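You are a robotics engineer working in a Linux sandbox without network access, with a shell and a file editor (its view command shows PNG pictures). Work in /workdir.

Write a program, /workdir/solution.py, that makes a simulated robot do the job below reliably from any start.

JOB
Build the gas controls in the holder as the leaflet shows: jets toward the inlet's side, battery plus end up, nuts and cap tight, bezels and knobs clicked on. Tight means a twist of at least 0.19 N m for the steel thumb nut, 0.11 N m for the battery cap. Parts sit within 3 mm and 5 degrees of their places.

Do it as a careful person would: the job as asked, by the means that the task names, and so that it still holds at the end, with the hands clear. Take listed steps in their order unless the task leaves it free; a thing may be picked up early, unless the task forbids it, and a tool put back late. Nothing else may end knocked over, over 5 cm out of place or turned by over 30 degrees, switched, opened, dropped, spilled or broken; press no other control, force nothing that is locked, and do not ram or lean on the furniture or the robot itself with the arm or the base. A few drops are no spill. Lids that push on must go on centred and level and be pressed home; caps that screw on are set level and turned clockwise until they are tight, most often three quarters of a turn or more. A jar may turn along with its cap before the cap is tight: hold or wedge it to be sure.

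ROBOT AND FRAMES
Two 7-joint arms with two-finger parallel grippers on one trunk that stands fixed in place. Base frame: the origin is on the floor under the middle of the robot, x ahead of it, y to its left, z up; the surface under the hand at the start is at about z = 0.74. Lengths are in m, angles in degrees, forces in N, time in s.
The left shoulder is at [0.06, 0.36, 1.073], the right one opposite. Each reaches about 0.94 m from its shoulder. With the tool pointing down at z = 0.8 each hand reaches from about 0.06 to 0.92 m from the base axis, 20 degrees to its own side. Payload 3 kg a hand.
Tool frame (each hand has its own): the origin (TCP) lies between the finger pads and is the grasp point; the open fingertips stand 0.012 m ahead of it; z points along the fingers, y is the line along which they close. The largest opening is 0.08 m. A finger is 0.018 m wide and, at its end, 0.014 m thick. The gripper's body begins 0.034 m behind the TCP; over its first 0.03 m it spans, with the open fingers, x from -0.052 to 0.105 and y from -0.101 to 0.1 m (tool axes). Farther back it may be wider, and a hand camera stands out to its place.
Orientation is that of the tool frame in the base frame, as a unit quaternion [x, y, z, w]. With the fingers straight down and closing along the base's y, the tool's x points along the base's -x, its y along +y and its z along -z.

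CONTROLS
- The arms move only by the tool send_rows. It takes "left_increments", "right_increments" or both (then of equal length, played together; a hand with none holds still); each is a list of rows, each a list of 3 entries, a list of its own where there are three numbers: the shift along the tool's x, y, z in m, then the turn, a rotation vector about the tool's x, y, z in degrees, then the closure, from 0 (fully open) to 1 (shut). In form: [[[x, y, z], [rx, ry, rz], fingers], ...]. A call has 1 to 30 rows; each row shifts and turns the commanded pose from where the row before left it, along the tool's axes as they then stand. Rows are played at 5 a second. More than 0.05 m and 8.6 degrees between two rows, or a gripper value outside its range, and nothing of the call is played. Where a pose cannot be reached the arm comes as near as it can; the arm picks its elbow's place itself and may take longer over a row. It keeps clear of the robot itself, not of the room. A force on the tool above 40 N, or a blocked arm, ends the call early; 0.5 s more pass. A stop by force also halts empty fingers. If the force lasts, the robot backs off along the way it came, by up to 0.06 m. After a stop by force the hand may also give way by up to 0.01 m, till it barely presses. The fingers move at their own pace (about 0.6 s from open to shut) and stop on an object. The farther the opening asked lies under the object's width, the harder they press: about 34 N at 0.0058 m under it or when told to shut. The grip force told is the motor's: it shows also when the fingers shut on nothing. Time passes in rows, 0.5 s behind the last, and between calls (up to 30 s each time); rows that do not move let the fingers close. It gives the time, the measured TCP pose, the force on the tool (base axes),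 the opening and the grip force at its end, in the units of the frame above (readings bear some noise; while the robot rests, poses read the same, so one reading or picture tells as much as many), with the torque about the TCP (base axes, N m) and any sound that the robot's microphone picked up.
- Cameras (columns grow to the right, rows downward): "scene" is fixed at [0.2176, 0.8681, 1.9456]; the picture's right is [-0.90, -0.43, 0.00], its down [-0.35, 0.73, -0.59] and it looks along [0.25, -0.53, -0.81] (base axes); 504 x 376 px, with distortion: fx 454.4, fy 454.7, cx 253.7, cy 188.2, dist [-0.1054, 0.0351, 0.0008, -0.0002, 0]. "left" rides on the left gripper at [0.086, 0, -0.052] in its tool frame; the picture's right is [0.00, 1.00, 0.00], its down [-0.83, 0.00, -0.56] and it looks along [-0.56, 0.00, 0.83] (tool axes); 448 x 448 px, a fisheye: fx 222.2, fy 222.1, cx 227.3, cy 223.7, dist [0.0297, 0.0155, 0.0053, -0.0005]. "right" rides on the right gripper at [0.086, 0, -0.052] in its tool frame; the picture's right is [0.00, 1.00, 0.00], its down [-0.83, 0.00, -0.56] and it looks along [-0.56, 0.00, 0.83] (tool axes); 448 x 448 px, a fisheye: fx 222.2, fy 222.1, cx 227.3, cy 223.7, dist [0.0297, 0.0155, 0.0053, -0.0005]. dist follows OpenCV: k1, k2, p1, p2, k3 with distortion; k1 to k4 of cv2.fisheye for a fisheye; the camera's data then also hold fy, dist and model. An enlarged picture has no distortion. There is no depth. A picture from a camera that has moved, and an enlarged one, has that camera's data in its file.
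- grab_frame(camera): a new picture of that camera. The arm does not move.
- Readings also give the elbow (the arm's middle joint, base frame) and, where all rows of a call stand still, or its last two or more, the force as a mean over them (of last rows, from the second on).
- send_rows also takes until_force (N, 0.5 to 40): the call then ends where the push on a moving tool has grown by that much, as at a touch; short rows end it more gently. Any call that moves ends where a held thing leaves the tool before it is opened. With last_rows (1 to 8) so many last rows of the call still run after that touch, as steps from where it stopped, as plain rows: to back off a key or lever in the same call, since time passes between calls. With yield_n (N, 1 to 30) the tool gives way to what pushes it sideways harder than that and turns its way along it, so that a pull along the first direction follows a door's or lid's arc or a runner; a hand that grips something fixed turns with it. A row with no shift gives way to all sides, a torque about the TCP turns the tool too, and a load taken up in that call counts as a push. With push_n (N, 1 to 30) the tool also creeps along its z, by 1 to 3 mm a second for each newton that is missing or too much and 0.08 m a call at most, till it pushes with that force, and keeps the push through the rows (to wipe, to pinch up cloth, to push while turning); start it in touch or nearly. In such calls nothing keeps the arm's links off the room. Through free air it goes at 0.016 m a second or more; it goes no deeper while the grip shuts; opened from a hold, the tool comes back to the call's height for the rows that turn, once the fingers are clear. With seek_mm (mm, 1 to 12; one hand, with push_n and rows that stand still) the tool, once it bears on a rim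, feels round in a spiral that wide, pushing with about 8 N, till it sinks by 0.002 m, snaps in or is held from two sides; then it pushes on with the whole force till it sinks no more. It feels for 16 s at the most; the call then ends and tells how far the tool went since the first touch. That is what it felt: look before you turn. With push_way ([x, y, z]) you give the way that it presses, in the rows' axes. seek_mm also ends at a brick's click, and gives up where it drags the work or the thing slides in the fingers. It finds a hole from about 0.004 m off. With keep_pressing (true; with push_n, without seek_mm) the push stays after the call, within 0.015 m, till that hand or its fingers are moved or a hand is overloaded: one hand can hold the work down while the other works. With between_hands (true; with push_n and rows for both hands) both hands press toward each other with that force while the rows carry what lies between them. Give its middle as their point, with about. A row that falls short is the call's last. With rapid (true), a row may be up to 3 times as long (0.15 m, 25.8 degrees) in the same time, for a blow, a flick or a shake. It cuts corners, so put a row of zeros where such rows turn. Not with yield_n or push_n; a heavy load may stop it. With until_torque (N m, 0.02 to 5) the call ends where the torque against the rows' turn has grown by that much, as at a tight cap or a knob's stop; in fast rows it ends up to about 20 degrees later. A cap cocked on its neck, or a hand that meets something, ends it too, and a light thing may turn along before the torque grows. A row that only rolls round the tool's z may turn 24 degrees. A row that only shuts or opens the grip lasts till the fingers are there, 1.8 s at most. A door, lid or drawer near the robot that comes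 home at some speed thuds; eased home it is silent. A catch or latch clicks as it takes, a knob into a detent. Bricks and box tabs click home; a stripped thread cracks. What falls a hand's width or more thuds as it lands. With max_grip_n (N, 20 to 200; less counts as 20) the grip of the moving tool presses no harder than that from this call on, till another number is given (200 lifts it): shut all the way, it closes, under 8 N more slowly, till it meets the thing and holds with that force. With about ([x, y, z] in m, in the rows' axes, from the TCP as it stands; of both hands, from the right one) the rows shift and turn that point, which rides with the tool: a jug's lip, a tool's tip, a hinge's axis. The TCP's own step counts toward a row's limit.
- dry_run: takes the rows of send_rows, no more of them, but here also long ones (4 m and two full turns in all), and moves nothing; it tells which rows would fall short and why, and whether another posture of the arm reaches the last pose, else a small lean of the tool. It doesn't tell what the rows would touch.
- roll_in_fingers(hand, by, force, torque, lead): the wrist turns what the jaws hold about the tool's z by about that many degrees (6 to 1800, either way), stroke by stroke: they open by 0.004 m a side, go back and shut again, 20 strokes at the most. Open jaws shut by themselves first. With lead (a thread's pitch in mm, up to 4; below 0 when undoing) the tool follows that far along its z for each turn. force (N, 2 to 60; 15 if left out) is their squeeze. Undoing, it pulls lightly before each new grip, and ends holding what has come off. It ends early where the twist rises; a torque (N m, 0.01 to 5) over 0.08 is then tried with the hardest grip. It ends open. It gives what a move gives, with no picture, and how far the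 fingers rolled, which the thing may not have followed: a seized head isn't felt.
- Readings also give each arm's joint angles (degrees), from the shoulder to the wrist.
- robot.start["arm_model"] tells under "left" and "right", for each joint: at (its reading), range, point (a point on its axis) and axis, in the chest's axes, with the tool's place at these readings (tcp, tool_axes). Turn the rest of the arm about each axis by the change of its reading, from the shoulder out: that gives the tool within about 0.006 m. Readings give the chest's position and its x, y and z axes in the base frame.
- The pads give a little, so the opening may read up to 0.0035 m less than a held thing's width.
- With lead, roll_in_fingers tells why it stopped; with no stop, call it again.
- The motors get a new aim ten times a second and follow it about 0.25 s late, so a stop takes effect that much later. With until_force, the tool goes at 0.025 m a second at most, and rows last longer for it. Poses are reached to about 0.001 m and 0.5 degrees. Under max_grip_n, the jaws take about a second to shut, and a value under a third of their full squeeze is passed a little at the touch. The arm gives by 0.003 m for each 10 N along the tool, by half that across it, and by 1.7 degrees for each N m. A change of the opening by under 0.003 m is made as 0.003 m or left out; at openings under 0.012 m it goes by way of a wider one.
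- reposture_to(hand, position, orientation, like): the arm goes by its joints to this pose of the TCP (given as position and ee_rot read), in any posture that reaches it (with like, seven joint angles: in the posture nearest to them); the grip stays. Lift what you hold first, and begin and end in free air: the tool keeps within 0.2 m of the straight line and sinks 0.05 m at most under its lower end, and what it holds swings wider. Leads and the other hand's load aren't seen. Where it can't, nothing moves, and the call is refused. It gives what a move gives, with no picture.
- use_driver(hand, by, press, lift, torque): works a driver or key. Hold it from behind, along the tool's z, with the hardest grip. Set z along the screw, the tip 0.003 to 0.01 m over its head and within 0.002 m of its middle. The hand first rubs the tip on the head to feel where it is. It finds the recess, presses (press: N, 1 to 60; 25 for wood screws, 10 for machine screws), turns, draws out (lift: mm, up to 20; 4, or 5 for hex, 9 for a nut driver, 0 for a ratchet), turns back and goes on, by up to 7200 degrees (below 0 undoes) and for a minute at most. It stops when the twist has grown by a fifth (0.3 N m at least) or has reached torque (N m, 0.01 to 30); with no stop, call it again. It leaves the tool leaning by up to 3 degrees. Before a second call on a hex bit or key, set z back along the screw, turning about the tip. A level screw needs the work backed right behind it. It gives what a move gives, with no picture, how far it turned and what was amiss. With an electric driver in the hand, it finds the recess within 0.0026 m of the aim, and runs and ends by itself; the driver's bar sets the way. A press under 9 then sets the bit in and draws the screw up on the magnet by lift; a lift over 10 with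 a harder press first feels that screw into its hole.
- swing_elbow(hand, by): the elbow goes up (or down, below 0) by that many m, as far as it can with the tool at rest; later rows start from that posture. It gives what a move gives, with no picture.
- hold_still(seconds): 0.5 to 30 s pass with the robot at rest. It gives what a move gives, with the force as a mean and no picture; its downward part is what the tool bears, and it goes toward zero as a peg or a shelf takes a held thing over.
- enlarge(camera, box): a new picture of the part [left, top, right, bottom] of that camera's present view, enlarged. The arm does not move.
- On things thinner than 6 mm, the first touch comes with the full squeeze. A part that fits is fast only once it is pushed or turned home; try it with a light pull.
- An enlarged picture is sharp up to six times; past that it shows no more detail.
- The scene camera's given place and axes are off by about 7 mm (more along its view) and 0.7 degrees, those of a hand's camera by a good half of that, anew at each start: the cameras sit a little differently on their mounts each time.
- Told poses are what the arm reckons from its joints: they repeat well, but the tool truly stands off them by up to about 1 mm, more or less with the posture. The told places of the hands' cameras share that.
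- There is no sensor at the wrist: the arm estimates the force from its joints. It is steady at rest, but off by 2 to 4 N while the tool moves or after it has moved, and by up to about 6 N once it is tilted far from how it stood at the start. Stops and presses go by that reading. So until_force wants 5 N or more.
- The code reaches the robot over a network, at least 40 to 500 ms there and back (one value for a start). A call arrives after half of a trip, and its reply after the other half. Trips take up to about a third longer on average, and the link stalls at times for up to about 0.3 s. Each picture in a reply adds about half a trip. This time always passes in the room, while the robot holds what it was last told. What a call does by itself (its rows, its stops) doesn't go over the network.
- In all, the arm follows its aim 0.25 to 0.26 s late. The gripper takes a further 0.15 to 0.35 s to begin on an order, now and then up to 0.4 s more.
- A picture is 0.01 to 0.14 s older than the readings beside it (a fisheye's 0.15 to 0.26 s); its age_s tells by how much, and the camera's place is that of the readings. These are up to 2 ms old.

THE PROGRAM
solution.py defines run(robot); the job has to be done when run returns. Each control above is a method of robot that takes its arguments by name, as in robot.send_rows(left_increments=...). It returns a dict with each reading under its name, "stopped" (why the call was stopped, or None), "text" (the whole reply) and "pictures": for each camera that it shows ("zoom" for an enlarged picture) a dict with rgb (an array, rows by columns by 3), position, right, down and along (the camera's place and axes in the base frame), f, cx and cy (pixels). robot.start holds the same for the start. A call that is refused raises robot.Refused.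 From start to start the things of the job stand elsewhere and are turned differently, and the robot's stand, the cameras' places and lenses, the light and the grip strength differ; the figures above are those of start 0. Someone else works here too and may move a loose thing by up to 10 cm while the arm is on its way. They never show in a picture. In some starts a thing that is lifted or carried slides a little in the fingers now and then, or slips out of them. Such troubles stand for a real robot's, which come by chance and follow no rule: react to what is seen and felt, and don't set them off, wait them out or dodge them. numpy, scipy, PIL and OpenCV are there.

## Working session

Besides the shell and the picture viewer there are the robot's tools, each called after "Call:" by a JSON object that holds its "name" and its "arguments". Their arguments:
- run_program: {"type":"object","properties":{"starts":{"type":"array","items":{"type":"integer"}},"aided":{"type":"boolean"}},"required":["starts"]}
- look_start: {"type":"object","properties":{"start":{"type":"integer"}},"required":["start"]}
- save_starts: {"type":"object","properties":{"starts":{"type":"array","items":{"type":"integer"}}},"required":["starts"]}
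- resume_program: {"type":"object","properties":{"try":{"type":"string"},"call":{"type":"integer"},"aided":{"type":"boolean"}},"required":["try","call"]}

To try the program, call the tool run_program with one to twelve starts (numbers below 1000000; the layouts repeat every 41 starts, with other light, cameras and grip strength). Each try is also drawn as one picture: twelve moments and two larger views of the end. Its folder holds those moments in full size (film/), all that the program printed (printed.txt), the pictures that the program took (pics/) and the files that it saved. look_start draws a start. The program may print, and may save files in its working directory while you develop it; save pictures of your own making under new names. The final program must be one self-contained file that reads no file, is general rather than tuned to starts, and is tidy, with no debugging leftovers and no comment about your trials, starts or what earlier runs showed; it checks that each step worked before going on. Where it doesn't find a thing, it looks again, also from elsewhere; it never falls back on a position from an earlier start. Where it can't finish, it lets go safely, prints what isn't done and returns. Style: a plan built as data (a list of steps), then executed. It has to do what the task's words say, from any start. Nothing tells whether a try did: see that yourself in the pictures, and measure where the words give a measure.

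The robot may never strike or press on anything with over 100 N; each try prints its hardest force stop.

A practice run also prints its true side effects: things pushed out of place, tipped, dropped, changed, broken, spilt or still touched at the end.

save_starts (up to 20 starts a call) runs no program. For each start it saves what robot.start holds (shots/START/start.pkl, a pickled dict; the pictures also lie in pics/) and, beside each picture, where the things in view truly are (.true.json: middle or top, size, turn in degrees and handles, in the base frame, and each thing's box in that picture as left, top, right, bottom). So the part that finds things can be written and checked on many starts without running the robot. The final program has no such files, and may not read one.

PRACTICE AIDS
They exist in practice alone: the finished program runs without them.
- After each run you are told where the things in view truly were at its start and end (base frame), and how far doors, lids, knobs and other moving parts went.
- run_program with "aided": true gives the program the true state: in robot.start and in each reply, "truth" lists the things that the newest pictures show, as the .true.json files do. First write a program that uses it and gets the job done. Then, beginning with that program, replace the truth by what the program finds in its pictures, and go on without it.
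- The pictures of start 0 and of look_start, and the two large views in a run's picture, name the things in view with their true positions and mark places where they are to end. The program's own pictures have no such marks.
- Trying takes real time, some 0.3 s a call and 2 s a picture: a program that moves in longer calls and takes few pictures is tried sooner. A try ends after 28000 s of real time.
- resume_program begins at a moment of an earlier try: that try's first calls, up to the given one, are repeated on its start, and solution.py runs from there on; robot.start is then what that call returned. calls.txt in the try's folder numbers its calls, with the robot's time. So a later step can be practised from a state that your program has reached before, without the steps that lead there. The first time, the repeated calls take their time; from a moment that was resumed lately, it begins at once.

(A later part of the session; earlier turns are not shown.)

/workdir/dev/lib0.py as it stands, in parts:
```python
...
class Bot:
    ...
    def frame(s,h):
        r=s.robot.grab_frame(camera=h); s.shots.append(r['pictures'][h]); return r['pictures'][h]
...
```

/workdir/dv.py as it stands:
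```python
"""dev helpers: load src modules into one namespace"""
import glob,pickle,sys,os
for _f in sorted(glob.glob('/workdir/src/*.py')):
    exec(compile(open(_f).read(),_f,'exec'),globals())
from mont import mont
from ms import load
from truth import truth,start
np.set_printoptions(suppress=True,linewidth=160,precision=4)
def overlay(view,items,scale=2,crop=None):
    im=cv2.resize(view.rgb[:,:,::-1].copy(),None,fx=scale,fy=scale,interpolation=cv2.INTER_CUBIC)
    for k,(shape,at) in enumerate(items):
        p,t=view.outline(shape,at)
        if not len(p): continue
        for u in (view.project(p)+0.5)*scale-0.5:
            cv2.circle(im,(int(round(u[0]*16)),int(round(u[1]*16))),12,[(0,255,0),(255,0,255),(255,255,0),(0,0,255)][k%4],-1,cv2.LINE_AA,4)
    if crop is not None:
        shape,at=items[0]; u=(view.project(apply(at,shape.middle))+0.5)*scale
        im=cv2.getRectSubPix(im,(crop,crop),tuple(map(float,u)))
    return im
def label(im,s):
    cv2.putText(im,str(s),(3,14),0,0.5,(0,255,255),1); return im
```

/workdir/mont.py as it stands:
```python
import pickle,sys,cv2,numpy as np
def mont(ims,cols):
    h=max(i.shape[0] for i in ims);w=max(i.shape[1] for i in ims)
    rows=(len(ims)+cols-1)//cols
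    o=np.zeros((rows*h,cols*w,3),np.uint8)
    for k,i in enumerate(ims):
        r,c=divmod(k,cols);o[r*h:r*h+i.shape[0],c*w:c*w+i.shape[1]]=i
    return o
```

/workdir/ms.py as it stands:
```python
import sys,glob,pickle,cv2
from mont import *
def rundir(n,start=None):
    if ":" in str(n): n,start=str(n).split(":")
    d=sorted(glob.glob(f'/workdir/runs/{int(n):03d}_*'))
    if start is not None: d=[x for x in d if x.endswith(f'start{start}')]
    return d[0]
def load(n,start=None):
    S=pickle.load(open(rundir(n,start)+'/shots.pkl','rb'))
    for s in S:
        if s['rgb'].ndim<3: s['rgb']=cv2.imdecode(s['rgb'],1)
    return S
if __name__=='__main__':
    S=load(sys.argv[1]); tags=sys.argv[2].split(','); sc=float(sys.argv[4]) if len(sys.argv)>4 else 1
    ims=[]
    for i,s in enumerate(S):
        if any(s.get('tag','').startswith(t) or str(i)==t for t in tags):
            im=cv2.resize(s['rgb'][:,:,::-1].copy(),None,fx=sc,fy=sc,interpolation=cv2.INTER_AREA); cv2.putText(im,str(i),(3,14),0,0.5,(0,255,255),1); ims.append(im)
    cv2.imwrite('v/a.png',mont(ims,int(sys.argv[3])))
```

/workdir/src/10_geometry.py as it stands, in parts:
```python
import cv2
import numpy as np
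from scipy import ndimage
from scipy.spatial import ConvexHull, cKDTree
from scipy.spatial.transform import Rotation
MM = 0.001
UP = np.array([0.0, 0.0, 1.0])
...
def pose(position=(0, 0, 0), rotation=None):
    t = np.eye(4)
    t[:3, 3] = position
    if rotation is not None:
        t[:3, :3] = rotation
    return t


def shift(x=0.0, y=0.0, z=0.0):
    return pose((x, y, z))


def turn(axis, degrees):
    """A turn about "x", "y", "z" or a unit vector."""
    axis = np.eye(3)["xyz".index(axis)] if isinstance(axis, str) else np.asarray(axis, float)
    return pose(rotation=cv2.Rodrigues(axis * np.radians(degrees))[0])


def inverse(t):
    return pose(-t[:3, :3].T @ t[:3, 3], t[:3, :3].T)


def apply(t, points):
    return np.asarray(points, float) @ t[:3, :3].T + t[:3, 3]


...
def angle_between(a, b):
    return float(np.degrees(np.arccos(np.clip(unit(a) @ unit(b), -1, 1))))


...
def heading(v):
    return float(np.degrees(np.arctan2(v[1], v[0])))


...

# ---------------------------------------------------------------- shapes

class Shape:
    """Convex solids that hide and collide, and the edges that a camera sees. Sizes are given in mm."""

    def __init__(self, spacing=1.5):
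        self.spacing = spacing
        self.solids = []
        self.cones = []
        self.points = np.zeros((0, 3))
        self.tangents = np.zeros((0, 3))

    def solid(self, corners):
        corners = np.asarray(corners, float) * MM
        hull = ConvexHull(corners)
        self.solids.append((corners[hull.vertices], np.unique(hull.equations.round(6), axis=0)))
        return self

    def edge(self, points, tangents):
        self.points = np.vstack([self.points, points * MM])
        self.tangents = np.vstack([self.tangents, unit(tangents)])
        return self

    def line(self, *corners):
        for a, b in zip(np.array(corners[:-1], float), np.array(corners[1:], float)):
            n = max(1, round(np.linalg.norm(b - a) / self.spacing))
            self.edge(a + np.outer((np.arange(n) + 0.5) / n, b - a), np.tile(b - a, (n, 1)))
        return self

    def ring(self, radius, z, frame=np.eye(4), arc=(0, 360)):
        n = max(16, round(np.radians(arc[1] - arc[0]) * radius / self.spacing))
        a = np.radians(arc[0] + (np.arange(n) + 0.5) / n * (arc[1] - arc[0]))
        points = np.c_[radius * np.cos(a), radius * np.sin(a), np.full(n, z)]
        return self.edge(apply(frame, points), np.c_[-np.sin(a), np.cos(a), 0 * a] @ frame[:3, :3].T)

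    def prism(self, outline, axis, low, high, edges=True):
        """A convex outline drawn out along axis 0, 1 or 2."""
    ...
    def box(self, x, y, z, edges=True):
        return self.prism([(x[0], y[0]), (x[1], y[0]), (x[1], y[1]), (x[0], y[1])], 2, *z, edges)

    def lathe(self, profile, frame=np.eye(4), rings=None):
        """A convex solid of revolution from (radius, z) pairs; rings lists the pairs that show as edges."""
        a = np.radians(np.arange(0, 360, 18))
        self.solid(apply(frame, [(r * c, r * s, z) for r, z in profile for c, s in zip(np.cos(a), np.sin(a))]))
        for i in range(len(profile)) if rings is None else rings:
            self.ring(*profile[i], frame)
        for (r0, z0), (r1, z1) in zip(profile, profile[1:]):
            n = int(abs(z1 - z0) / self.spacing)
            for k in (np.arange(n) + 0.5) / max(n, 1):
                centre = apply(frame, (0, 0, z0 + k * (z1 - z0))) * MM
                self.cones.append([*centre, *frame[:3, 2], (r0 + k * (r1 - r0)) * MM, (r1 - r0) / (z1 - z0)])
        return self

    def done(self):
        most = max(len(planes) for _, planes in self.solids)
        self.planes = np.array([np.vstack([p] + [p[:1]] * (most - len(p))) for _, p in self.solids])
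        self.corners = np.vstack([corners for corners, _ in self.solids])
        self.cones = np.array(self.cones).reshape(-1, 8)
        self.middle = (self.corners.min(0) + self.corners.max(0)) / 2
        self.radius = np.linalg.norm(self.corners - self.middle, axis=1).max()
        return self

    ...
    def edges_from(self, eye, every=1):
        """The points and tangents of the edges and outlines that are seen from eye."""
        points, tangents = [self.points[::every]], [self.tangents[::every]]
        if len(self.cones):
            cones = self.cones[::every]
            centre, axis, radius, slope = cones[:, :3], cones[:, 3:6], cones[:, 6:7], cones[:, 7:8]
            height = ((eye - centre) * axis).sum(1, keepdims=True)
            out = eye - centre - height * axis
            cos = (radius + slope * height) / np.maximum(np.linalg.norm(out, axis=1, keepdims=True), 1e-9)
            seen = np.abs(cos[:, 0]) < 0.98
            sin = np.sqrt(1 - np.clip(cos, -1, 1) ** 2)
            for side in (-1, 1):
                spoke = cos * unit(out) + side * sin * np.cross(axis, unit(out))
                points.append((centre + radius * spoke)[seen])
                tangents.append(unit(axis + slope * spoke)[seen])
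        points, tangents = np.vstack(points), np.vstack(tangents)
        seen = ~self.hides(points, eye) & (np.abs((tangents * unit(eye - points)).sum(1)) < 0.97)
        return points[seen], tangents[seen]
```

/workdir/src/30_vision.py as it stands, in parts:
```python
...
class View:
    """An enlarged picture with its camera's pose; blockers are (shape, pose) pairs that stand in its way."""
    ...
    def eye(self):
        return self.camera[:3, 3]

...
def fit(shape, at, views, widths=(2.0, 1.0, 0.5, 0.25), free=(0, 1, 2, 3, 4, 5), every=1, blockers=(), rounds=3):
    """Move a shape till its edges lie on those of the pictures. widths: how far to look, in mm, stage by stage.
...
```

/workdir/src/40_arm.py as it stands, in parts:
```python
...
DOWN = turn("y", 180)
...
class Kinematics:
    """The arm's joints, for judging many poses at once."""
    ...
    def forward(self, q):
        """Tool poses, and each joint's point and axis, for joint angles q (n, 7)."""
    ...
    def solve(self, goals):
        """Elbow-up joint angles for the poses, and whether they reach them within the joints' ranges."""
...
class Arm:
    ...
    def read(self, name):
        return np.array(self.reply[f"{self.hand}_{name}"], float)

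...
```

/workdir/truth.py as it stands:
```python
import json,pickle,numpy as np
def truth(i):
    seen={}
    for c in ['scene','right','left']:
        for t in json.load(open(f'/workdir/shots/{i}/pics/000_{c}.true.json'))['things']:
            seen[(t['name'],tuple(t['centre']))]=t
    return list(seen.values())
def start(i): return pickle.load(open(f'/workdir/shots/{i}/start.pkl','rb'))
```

View /workdir/v/a.png

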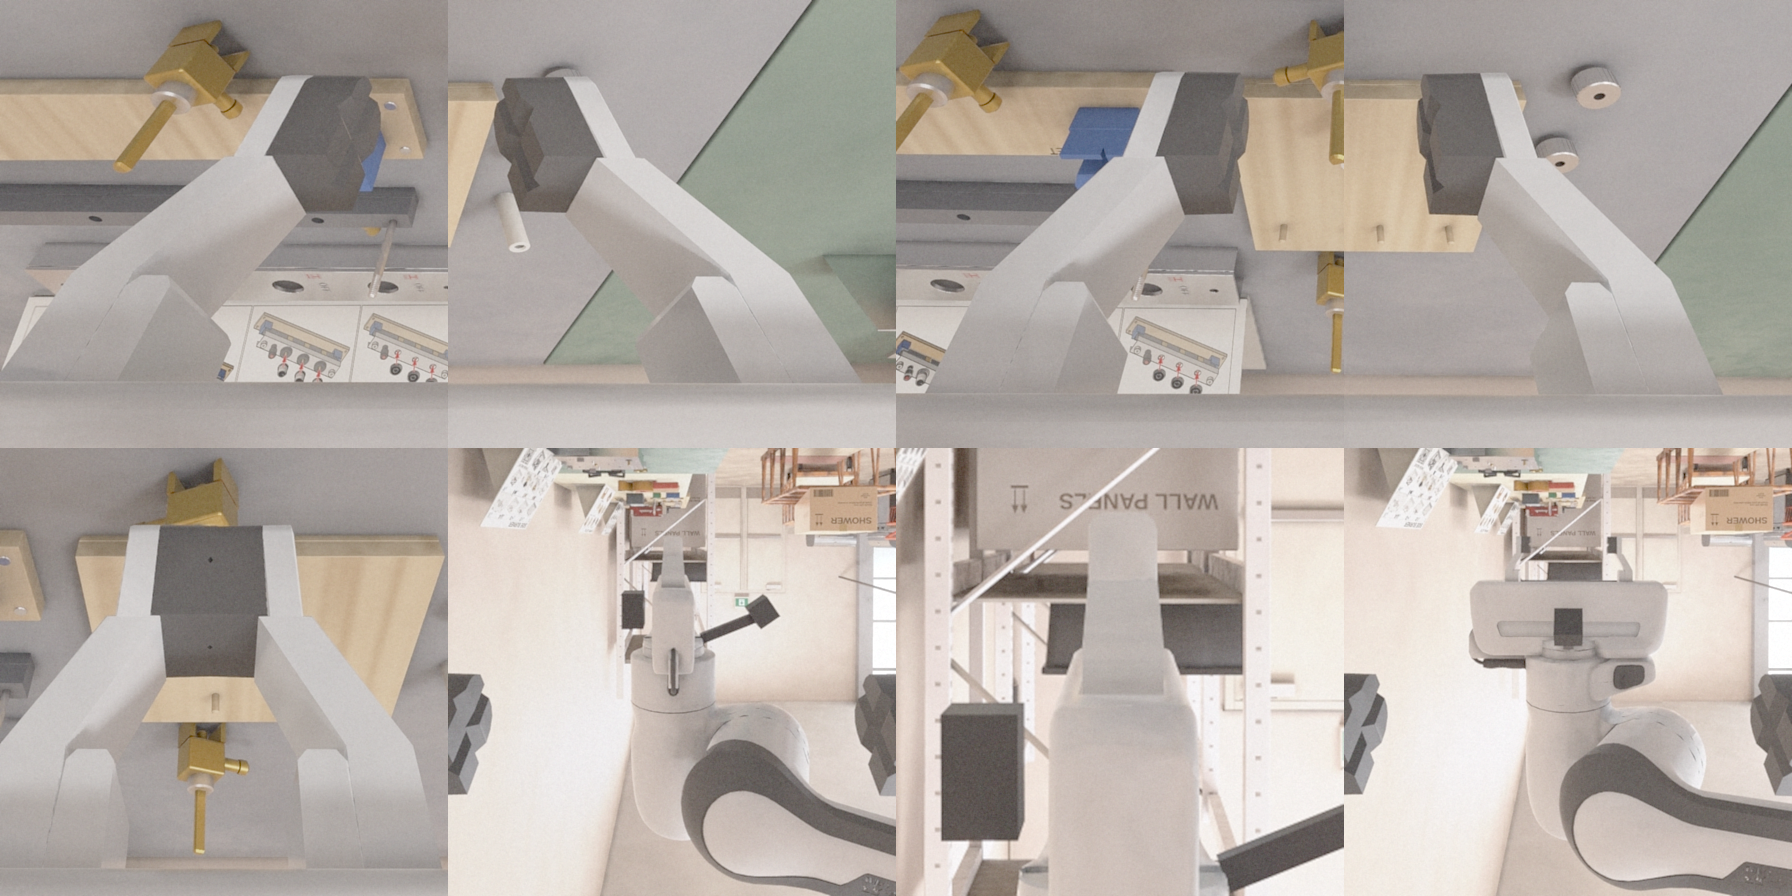

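```bash
cd /workdir && ./py -c "
from dv import *
s=start(0); K=Kinematics(s,'left')
q,ok=K.solve([pose((0.6,0.36,0.76))@DOWN]); print(np.degrees(q),ok, np.degrees(K.limits).T)
t,p,a=K.forward(q); print(np.c_[p[0],a[0]])
for i in range(30):
    T=truth(i); print(i,[(t['name'][4:8],t['centre'][:2],t['yaw']) for t in T if t['size'][0]>0.3])
"; cat runs/006_start0/printed.txt | cut -c1-900 | tail -30
```

```text
[[  0.0105  32.1957   0.     126.9449   0.0083  20.8519   0.0095]] [ True] [[-164.  -99. -164.    6. -164.  -33. -209.]
 [ 164.   99.  164.  174.  164.  179.  119.]]
[[ 0.06    0.3601  1.073   0.      0.     -1.    ]
 [ 0.06    0.3601  1.073   0.0002  1.      0.    ]
 [ 0.2284  0.3601  1.3405 -0.5328  0.0001 -0.8462]
 [ 0.2982  0.3601  1.2965  0.0002  1.      0.0001]
 [ 0.512   0.3601  0.967  -0.356   0.      0.9345]
 [ 0.512   0.3601  0.967   0.0001  1.      0.    ]
 [ 0.6     0.36    0.86   -0.      0.      1.    ]]
0 [('mani', [0.75, 0.1], -91.0), ('rol ', [0.85, 0.124], -91.0)]
1 [('mani', [0.803, 0.062], -91.0), ('rol ', [0.89, 0.069], -95.0)]
2 [('mani', [0.644, 0.054], -92.0), ('rol ', [0.753, 0.019], -91.0)]
3 [('mani', [0.653, 0.007], -91.0), ('rol ', [0.755, 0.017], -89.0)]
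4 [('mani', [0.7, 0.182], -88.0), ('rol ', [0.791, 0.129], -92.0)]
5 [('mani', [0.752, -0.002], -90.0), ('rol ', [0.824, -0.013], -90.0)]
6 [('mani', [0.737, 0.029], -96.0), ('rol ', [0.835, 0.061], -93.0)]
7 [('mani', [0.628, 0.174], -86.0), ('rol ', [0.724, 0.137], -90.0)]
8 [('mani', [0.74, 0.007], -95.0), ('rol ', [0.83, 0.018], 90.0)]
9 [('mani', [0.622, 0.113], -92.0), ('rol ', [0.747, 0.144], -92.0)]
10 [('mani', [0.691, 0.045], -86.0), ('rol ', [0.794, 0.019], -93.0)]
11 [('mani', [0.635, 0.089], -89.0), ('rol ', [0.736, 0.128], -88.0)]
12 [('mani', [0.655, 0.06], -91.0), ('rol ', [0.752, 0.083], -90.0)]
13 [('mani', [0.623, 0.07], -93.0), ('rol ', [0.735, 0.035], -92.0)]
14 [('mani', [0.704, -0.052], -90.0), ('rol ', [0.776, -0.013], -91.0)]
15 [('mani', [0.422, 0.069], 103.0), ('rol ', [0.778, 0.04], -87.0)]
16 [('mani', [0.751, 0.073], -89.0), ('rol ', [0.836, 0.063], -89.0)]
17 [('mani', [0.717, -0.077], -89.0), ('rol ', [0.852, -0.037], -89.0)]
18 [('mani', [0.423, 0.263], 111.0), ('rol ', [0.794, 0.134], -88.0)]
19 [('mani', [0.644, -0.076], -95.0), ('rol ', [0.741, -0.077], -90.0)]
20 [('mani', [0.734, 0.078], -94.0), ('rol ', [0.837, 0.089], -88.0)]
21 [('mani', [0.621, 0.113], -96.0), ('rol ', [0.732, 0.069], -87.0)]
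22 [('mani', [0.65, -0.058], -89.0), ('rol ', [0.747, -0.048], -93.0)]
23 [('mani', [0.632, -0.067], -96.0), ('rol ', [0.719, -0.045], -91.0)]
24 [('mani', [0.695, -0.06], 89.0), ('rol ', [0.779, -0.071], -92.0)]
25 [('mani', [0.79, -0.013], -93.0), ('rol ', [0.892, -0.017], -94.0)]
26 [('mani', [0.691, -0.013], -90.0), ('rol ', [0.778, -0.015], -93.0)]
27 [('mani', [0.535, 0.16], 99.0), ('rol ', [0.876, 0.053], -88.0)]
28 [('mani', [0.79, 0.075], -93.0), ('rol ', [0.885, 0.049], -95.0)]
29 [('mani', [0.683, -0.018], -85.0), ('rol ', [0.791, -0.004], -85.0)]
left_elbow: [0.2369, 0.31, 1.3429]
right_position: [0.6014, -0.1242, 1.0612]
right_ee_rot: [0.0, 1.0, 0.0, 0.0]
right_wrist_force: [-0.5, 0.7, 0.6]
right_mean force: [-0.41, 0.76, 0.62]
right_ft_torque: [-0.08, 0.02, -0.06]
right_finger_gap: 0.08
right_grasp_force: 0.0
right_joint angles: [18.2, 7.9, 5.5, 110.0, -0.8, 62.1, 24.1]
right_elbow: [0.176, -0.313, 1.3752]
chest position: [0.0, 0.0001, 1.073]
chest axes: [[1.0, 0.0, 0.0], [0.0, 1.0, 0.0], [0.0, 0.0, 1.0]]
stops so far: 1, the hardest at 40 N
[0. 0. 0.] n1+0 [0. 0. 0.] [0. 0. 0.] [-2.4, 1.8, -2.4] 42.8 None
[0. 0. 5.] n1+0 [ 0.3 -0.2 -0.3] [0. 0. 0.] [-1.4, 0.9, -4.0] 43.5 None
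  hold [ 0.2 -0.1 -0.4] [0. 0. 0.] [-1.5, 0.9, -4.0] 45.1 None
push [ 0.   0.  -3.8] [ 0.11 -0.11  0.  ] [0.2, 1.4, -1.5] 46.2 stopped in row 3 (left hand): the force on the tool passed its limit at 40 N (the readings are from after the stop); the commanded pose is now the measured one
 [0.176, -0.313, 1.3752]
left joints allow a turn about the tool's z of: [290.0, -150.0]
chest position: [0.0001, 0.0, 1.073]
chest axes: [[1.0, 0.0, -0.0001], [0.0, 1.0, 0.0001], [0.0001, -0.0001, 1.0]]
stops so far: 2, the hardest at 40 N
stopped in row 3 (left hand): the force on the tool passed its limit at 40 N (the readings are from after the stop); the commanded pose is now the measured one
['left_mean force', 'right_mean force', "left joints allow a turn about the tool's z of", 'stops so far', 'stopped in row 3 (left hand)']
  hold [ 0.  -0.1 -5. ] [0. 0. 0.] [-0.7, 1.7, -2.6] 47.7 None
[ 0.  0. 20.] n1+0 [-0.1 -0.3 -0.2] [0. 0. 0.] [-3.0, 1.6, -3.6] 48.5 None
  hold [ 0.1 -0.2 -0.3] [0. 0. 0.] [-3.0, 1.4, -3.4] 50.0 None
{'stopped': None, 'text': 'left hand would fall short: row 2 (row 2: the arm is stretched; short by 0.13 m and 0.0 degrees; no clear posture reaches the last pose from here)', 'left hand would fall short': 'row 2 (row 2: the arm is stretched; short by 0.13 m and 0.0 degrees; no clear posture reaches the last pose from here)', 'pictures': {}}
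{'stopped': None, 'text': 'left hand would fall short: row 2 (row 2: joint 7 at its end (1 is at the shoulder); short by 0.001 m and 19.0 degrees; another posture of the arm reaches the last pose)', 'left hand would fall short': 'row 2 (row 2: joint 7 at its end (1 is at the shoulder); short by 0.001 m and 19.0 degrees; another posture of the arm reaches the last pose)', 'pictures': {}}
{'stopped': None, 'text': 'every row is in reach', 'every row is in reach': '', 'pictures': {}}
```

```bash
cd /workdir && df -h . | tail -1 && du -sh runs && python3 - <<'EOF'
import re
s=open('src/10_geometry.py').read()
head,rest=s.split('# ---------------------------------------------------------------- shapes')
head=head.replace('import cv2\n','from dataclasses import dataclass\n\nimport cv2\n').replace('ConvexHull, cKDTree','ConvexHull')
shape='''# ---------------------------------------------------------------- shapes

class Shape:
    """Convex solids that hide and collide, and the edges that a camera sees. Sizes are given in mm."""

    def __init__(self, paint, spacing=1.0, grain=2.5):
        self.colour, self.spacing, self.grain = paint, spacing, grain
        self.solids, self.cones, self.paints = [], [], []
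        self.points, self.tangents, self.skin = np.zeros((3, 0, 3))

    def paint(self, colour):
        self.colour = colour
        return self

    def solid(self, corners):
        corners = np.asarray(corners, float)
        hull = ConvexHull(corners * MM)
        self.solids.append((hull.points[hull.vertices], np.unique(hull.equations.round(6), axis=0)))
        skin = [corners[hull.vertices]]
        for a, b, c in corners[hull.simplices]:
            n = int(np.ceil(np.linalg.norm([a - b, b - c, c - a], axis=1).max() / self.grain))
            i, j = np.triu_indices(n + 1)
            skin.append(a + np.outer(j / n, b - a) + np.outer(i / n, c - b))
        skin = np.vstack(skin)
        skin = skin[np.unique(np.floor(skin / self.grain), axis=0, return_index=True)[1]]
        self.skin = np.vstack([self.skin, skin * MM])
        self.paints += [self.colour] * len(skin)
        return self
'''
rest=rest[rest.index('    def edge(self'):]
rest=rest.replace('''        self.middle = (self.corners.min(0) + self.corners.max(0)) / 2
''','''        self.paints = np.array(self.paints)
        self.low, self.high = self.corners.min(0), self.corners.max(0)
        self.middle = (self.low + self.high) / 2
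''')
open('src/10_geometry.py','w').write(head+shape+'\n'+rest.rstrip()+'\n')
EOF
cat > src/20_models.py <<'EOF'


# ---------------------------------------------------------------- the parts, each standing as it is built in
# x runs along the holder away from the inlet's end, y points to the inlet's side.

STUDS = (-160, 160)
PORTS = (-105, -35, 35)
TUBE = 114
SEAT = 166


def holder_shape():
    shape = Shape("wood", 1.5, 6).box((-205, 205), (-35, 35), (0, 12), False)
    shape.line((205, 35, 12), (205, -35, 12), (-205, -35, 12), (-205, 35, 12), (205, 35, 12)).paint("blue")
    for end in (-1, 1):
        shape.box((end * 148.2, end * 184), (-18, 18), (12, 27.4))
        wall = [(172.6, 27.4), (184, 27.4), (184, 42.5), (175.6, 42.5), (172.6, 38)]
        shape.prism([(end * x, z) for x, z in wall], 1, -18, 18)
        for side in (-1, 1):
            wall = [(10.4, 27.4), (18, 27.4), (18, 42.5), (13.4, 42.5), (10.4, 38)]
            shape.prism([(side * y, z) for y, z in wall], 0, end * 148.2, end * 172.6)
            shape.ring(3.5, 13.4, shift(end * 195, side * 24))
    return shape.done()


def board_shape(length, width, pegs=()):
    x, y = length / 2, width / 2
    shape = Shape("wood", 3, 12).box((-x, x), (-y, y), (0, 14), False)
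    shape.line((x, y, 14), (x, -y, 14), (-x, -y, 14), (-x, y, 14), (x, y, 14))
    for peg in pegs:
        shape.lathe([(2.5, 14), (2.5, 28)], shift(*peg), rings=())
    return shape.done()


def leaflet_shape():
    shape = Shape("white", 3, 20).prism([(0, 0), (135, 265), (270, 0)], 0, -210, 210, False)
    return shape.line((-210, 45, 88), (-210, 0, 0), (210, 0, 0), (210, 45, 88)).done()


def manifold_shape():
    shape = Shape("dark", 1.5, 4).box((-172, 172), (-10, 10), (0, 20)).paint("steel")
    for x in STUDS:
        shape.lathe([(3, 20), (3, 55.5), (2.9, 67), (2, 68)], shift(x), rings=(0, 1, 3))
    for x in PORTS:
        shape.ring(4.4, 20, shift(x))
    inlet = shift(-136, 0, 10) @ turn("x", -90)
    shape.paint("brass").lathe([(7.6, 10), (7.6, 18)], inlet)
    return shape.lathe([(5.7, 18), (5.7, 32.5), (4.2, 34)], inlet, rings=(0, 2)).done()


def strip_shape():
    shape = Shape("steel", 1.5, 5).box((-178, 178), (-29, 29), (18.6, 20.6), False)
    shape.line((178, 29, 20.6), (178, -29, 20.6), (-178, -29, 20.6), (-178, 29, 20.6), (178, 29, 20.6))
    for y in (-29, 29):
        shape.box((-178, 178), (y, y * 27 / 29), (0, 18.6), False)
        shape.line((178, y, 20.6), (178, y, 0), (-178, y, 0), (-178, y, 20.6))
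    for x, radius in [(x, 3.8) for x in STUDS] + [(x, 13) for x in PORTS]:
        shape.ring(radius, 20.6, shift(x))
    return shape.paint("black").lathe([(11, 20.6), (11, 44.6)], shift(TUBE)).ring(7.5, 44.6, shift(TUBE)).done()


def valve_shape():
    shape = Shape("brass").box((-11.7, 11.7), (-14.3, 14.3), (0.4, 19.6))
    for side in (-1, 1):
        cheek = [(10.45, 0), (14.6, 0), (14.6, -14), (12.4, -14), (10.45, -11.4)]
        shape.prism([(side * y, z) for y, z in cheek], 0, -12, 12)
    jet = shift(0, 0, 9) @ turn("x", -90)
    shape.lathe([(3.85, 14.6), (3.85, 30.7)], jet).lathe([(4.5, 30.7), (4.5, 36.5), (2.8, 38.5)], jet, rings=(0, 2))
    shape.lathe([(2.9, -10), (3.9, -9), (3.9, 0)], rings=(0, 2))
    round_side = [(4 * np.cos(a), 4 * np.sin(a)) for a in np.radians(np.linspace(-128.7, 128.7, 13))]
    shape.prism(round_side, 2, 27.7, 62.5, False).flanks([(4, 28), (4, 62)], arc=128)
    shape.ring(3, 63, arc=(-120, 120)).line((-1.5, -2.6, 63), (-1.5, 2.6, 63))
    shape.line((-2.5, -3.1, 28), (-2.5, -3.1, 62), (-2.5, 3.1, 62), (-2.5, 3.1, 28))
    return shape.paint("steel").lathe([(9.4, 20), (9.4, 27.7)]).done()


def spacer_shape():
    return Shape("white").lathe([(7.5, 0), (7.5, 36)]).ring(4.5, 36).ring(4.5, 0).done()


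def nut_shape():
    shape = Shape("steel").lathe([(11.6, 4), (12.1, 4.6), (12.1, 14.4), (11.6, 15)], rings=(0, 3))
    return shape.lathe([(7.6, 0), (7.6, 4)]).ring(3.3, 15).ring(3.8, 0).done()


def battery_shape():
    shape = Shape("teal").lathe([(7.1, 0), (7.1, 37)]).paint("copper").lathe([(7.1, 37), (7.1, 48.3)], rings=(1,))
    return shape.paint("steel").lathe([(2.6, 48.3), (2.6, 50.4)], rings=(1,)).done()


def cap_shape():
    shape = Shape("black").lathe([(14.8, 0), (14.8, 22), (13.8, 23.2)]).ring(11.5, 0)
    return shape.paint("red").lathe([(9, 23.2), (9, 24.8), (7.5, 26)], rings=(0,)).done()


def bezel_shape():
    shape = Shape("black").lathe([(24.3, 6), (24.3, 10), (21.4, 14)], rings=(0, 2))
    return shape.lathe([(12.7, 0), (12.7, 6)], rings=(0,)).ring(8.9, 14).ring(8.9, 0).done()


def knob_shape():
    shape = Shape("steel").lathe([(20.1, 0.4), (20.1, 2.9), (18.3, 5.4)], rings=(0,)).ring(5.2, 0.4)
    shape.lathe([(18.3, 5.4), (17.4, 23), (16.4, 24.6)], rings=()).box((-19.2, -17), (-1.4, 1.4), (7, 22), False)
    shape.line((-19.2, 1.4, 7), (-19.2, 1.4, 22), (-19.2, -1.4, 22), (-19.2, -1.4, 7))
    shape.paint("black").lathe([(15.9, 24.7), (15, 26)])
    return shape.line(*[(x, y, 26.5) for x, y in ((-15, 1.4), (-3, 1.4), (-3, -1.4), (-15, -1.4))]).done()


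@dataclass(frozen=True)
class Grip:
    """The jaws close on the point (x, z in mm), across the part's y axis turned by one of the turns (None: by any)."""
    x: float
    z: float
    width: float
    turns: tuple = None
    cost: float = 0.0


@dataclass(frozen=True, eq=False)
class Kind:
    name: str
    shape: Shape
    count: int = 1
    grips: tuple = ()
    keyed: bool = True


ACROSS, ALONG = (0, 180), (90, 270)
HOLDER = Kind("holder", holder_shape())
PEG_BOARD = Kind("board with pegs", board_shape(200, 190, [(x, 57) for x in (-75, -25, 25, 75)]))
PLAIN_BOARD = Kind("plain board", board_shape(230, 210))
LEAFLET = Kind("leaflet", leaflet_shape())
MANIFOLD = Kind("manifold", manifold_shape(), 1, tuple(Grip(x, 11, 20, ACROSS, abs(x) / 20) for x in range(-60, 61, 15)))
STRIP = Kind("strip", strip_shape(), 1, (Grip(0, 11, 58, ACROSS),))
VALVE = Kind("valve", valve_shape(), 3, (Grip(0, 42, 8, ALONG), Grip(0, 42, 8, ACROSS, 1), Grip(0, 52, 8, ALONG + ACROSS, 2)))
SPACER = Kind("spacer", spacer_shape(), 2, (Grip(0, 25, 15), Grip(0, 31, 15, None, 1)), keyed=False)
NUT = Kind("nut", nut_shape(), 2, (Grip(0, 9.5, 24.5),), keyed=False)
BATTERY = Kind("battery", battery_shape(), 1, (Grip(0, 42, 14.2), Grip(0, 35, 14.2, None, 1)), keyed=False)
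CAP = Kind("cap", cap_shape(), 1, (Grip(0, 12, 30),), keyed=False)
BEZEL = Kind("bezel", bezel_shape(), 3, (Grip(0, 8.5, 48.6),), keyed=False)
KNOB = Kind("knob", knob_shape(), 3, (Grip(0, 15, 36.6),))
SMALL_PARTS = (VALVE, SPACER, NUT, BATTERY, CAP, BEZEL, KNOB)


@dataclass(eq=False)
class Thing:
    kind: Kind
    at: np.ndarray
    loose: bool = True

    @property
    def shape(self):
        return self.kind.shape

    @property
    def middle(self):
        return apply(self.at, self.shape.middle)

    @property
    def tilt(self):
        return angle_between(self.at[:3, 2], UP)


# ---------------------------------------------------------------- the gripper, in the tool's frame

FINGER = Shape("black", grain=3).box((-9, 9), (0, 14.5), (-9, 12), False).prism(
    [(8, -9), (16, -9), (27, -26), (27, -37), (8, -37)], 0, -10.5, 10.5, False).done()
PALM = Shape("white", grain=7).prism([(-22, -32), (22, -32), (27, -42), (34, -100), (-34, -100), (-27, -42)], 1, -105, 105, False)
PALM.box((-54, -26), (-17, 17), (-87, -41), False).box((66, 109), (-17, 17), (-87, -42), False).done()
WRIST = Shape("white", grain=12).lathe([(48, -100), (90, -125), (90, -150), (55, -165)], rings=()).done()


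def gripper(at, opening):
    """The pieces of a gripper as (shape, pose) pairs."""
    return [(PALM, at)] + [(FINGER, at @ turn("z", side) @ shift(0, opening / 2)) for side in (0, 180)]
EOF
python3 - <<'EOF'
s=open('/workdir/src/10_geometry.py').read()
old=s[s.index('        for (r0, z0), (r1, z1) in zip(profile, profile[1:]):'):s.index('    def done(self):')]
new='''        return self.flanks(profile, frame)

    def flanks(self, profile, frame=np.eye(4), arc=180):
        """A surface of revolution whose outline shows; it runs arc degrees to each side of the x axis."""
        for (r0, z0), (r1, z1) in zip(profile, profile[1:]):
            n = int(abs(z1 - z0) / self.spacing)
            for k in (np.arange(n) + 0.5) / max(n, 1):
                centre = apply(frame, (0, 0, z0 + k * (z1 - z0))) * MM
                radius, slope = (r0 + k * (r1 - r0)) * MM, (r1 - r0) / (z1 - z0)
                self.cones.append([*centre, *frame[:3, 2], radius, slope, np.cos(np.radians(arc))])
        return self

'''
s=s.replace(old,new).replace('reshape(-1, 8)','reshape(-1, 9)')
s=s.replace('''            seen = np.abs(cos[:, 0]) < 0.98
            sin''','''            sin''').replace('''                points.append((centre + radius * spoke)[seen])''','''                seen = (np.abs(cos[:, 0]) < 0.98) & (spoke[:, 0] >= cones[:, 8])
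                points.append((centre + radius * spoke)[seen])''')
open('/workdir/src/10_geometry.py','w').write(s)
EOF
cat > dev/c5.py <<'EOF'
import time; t0=time.time()
from dv import *
print(time.time()-t0, {k.name:(len(k.shape.skin),len(k.shape.points),k.shape.planes.shape) for k in (HOLDER,MANIFOLD,STRIP,LEAFLET,PEG_BOARD)+SMALL_PARTS}, len(FINGER.skin),len(PALM.skin),len(WRIST.skin))
mounts=pickle.load(open('dev/mounts0.pkl','rb'))
S=load('7:0'); V=[View(s,mounts['L' if s['hand']=='left' else 'R']) for s in S if s['tag'].startswith('tile')]
H=pose((0.6391,0.088,0.74))@turn('z',-90)
it=[]
for k,at in ((PEG_BOARD,H@shift(-0.335,0.065)),(PLAIN_BOARD,H@shift(0.325,0.068)@turn('z',5.8)),(LEAFLET,H@shift(0,0.262))):
    at,s=fit(k.shape,at,V,(8,4,2,1),(0,1,5)); print(k.name,s,(inverse(H)@at)[:3,3],heading(at[:3,0])); it.append((k.shape,at))
ims=[overlay(V[i],it,1.2) for i in (2,3,6,7,10,11)]
cv2.imwrite('v/a.png',mont(ims,3))
st=start(0); 
from dev.cad import rect
p=st['pictures']['scene']; print({k:v for k,v in p.items() if k!='rgb'})
S=load('8:0'); v=View(S[48],mounts['R'])
EOF
./py dev/c5.py
```

```text
/dev/vda        252G  1.7G   80G   3% /
222M	runs
1.4475626945495605 {'holder': (2402, 2100, (9, 7, 4)), 'manifold': (1984, 1276, (5, 62, 4)), 'strip': (2416, 1399, (4, 22, 4)), 'leaflet': (990, 206, (1, 5, 4)), 'board with pegs': (588, 260, (5, 22, 4)), 'valve': (1352, 1010, (8, 42, 4)), 'spacer': (363, 150, (1, 22, 4)), 'nut': (406, 287, (2, 62, 4)), 'battery': (422, 151, (3, 22, 4)), 'cap': (636, 402, (2, 42, 4)), 'bezel': (1018, 479, (2, 42, 4)), 'knob': (1534, 413, (4, 42, 4))} 526 1694 520
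board with pegs 0.7743557983792552 [-0.3341  0.0651  0.    ] -89.99635695321803
plain board 0.7074869199087159 [0.3244 0.0685 0.    ] -84.30947436772179
leaflet 0.7494754182809715 [-0.0031  0.279   0.    ] -90.18385385711572
{'position': array([0.2176, 0.8681, 1.9456]), 'right': array([-0.9025, -0.4307,  0.    ]), 'down': array([-0.3493,  0.7319, -0.5851]), 'along': array([ 0.252 , -0.5281, -0.811 ]), 'f': 454.4, 'cx': 253.7, 'cy': 188.2, 'fy': 454.7, 'dist': array([-0.1054,  0.0351,  0.0008, -0.0002,  0.    ]), 'model': 'radial', 'age_s': 0.053}
```

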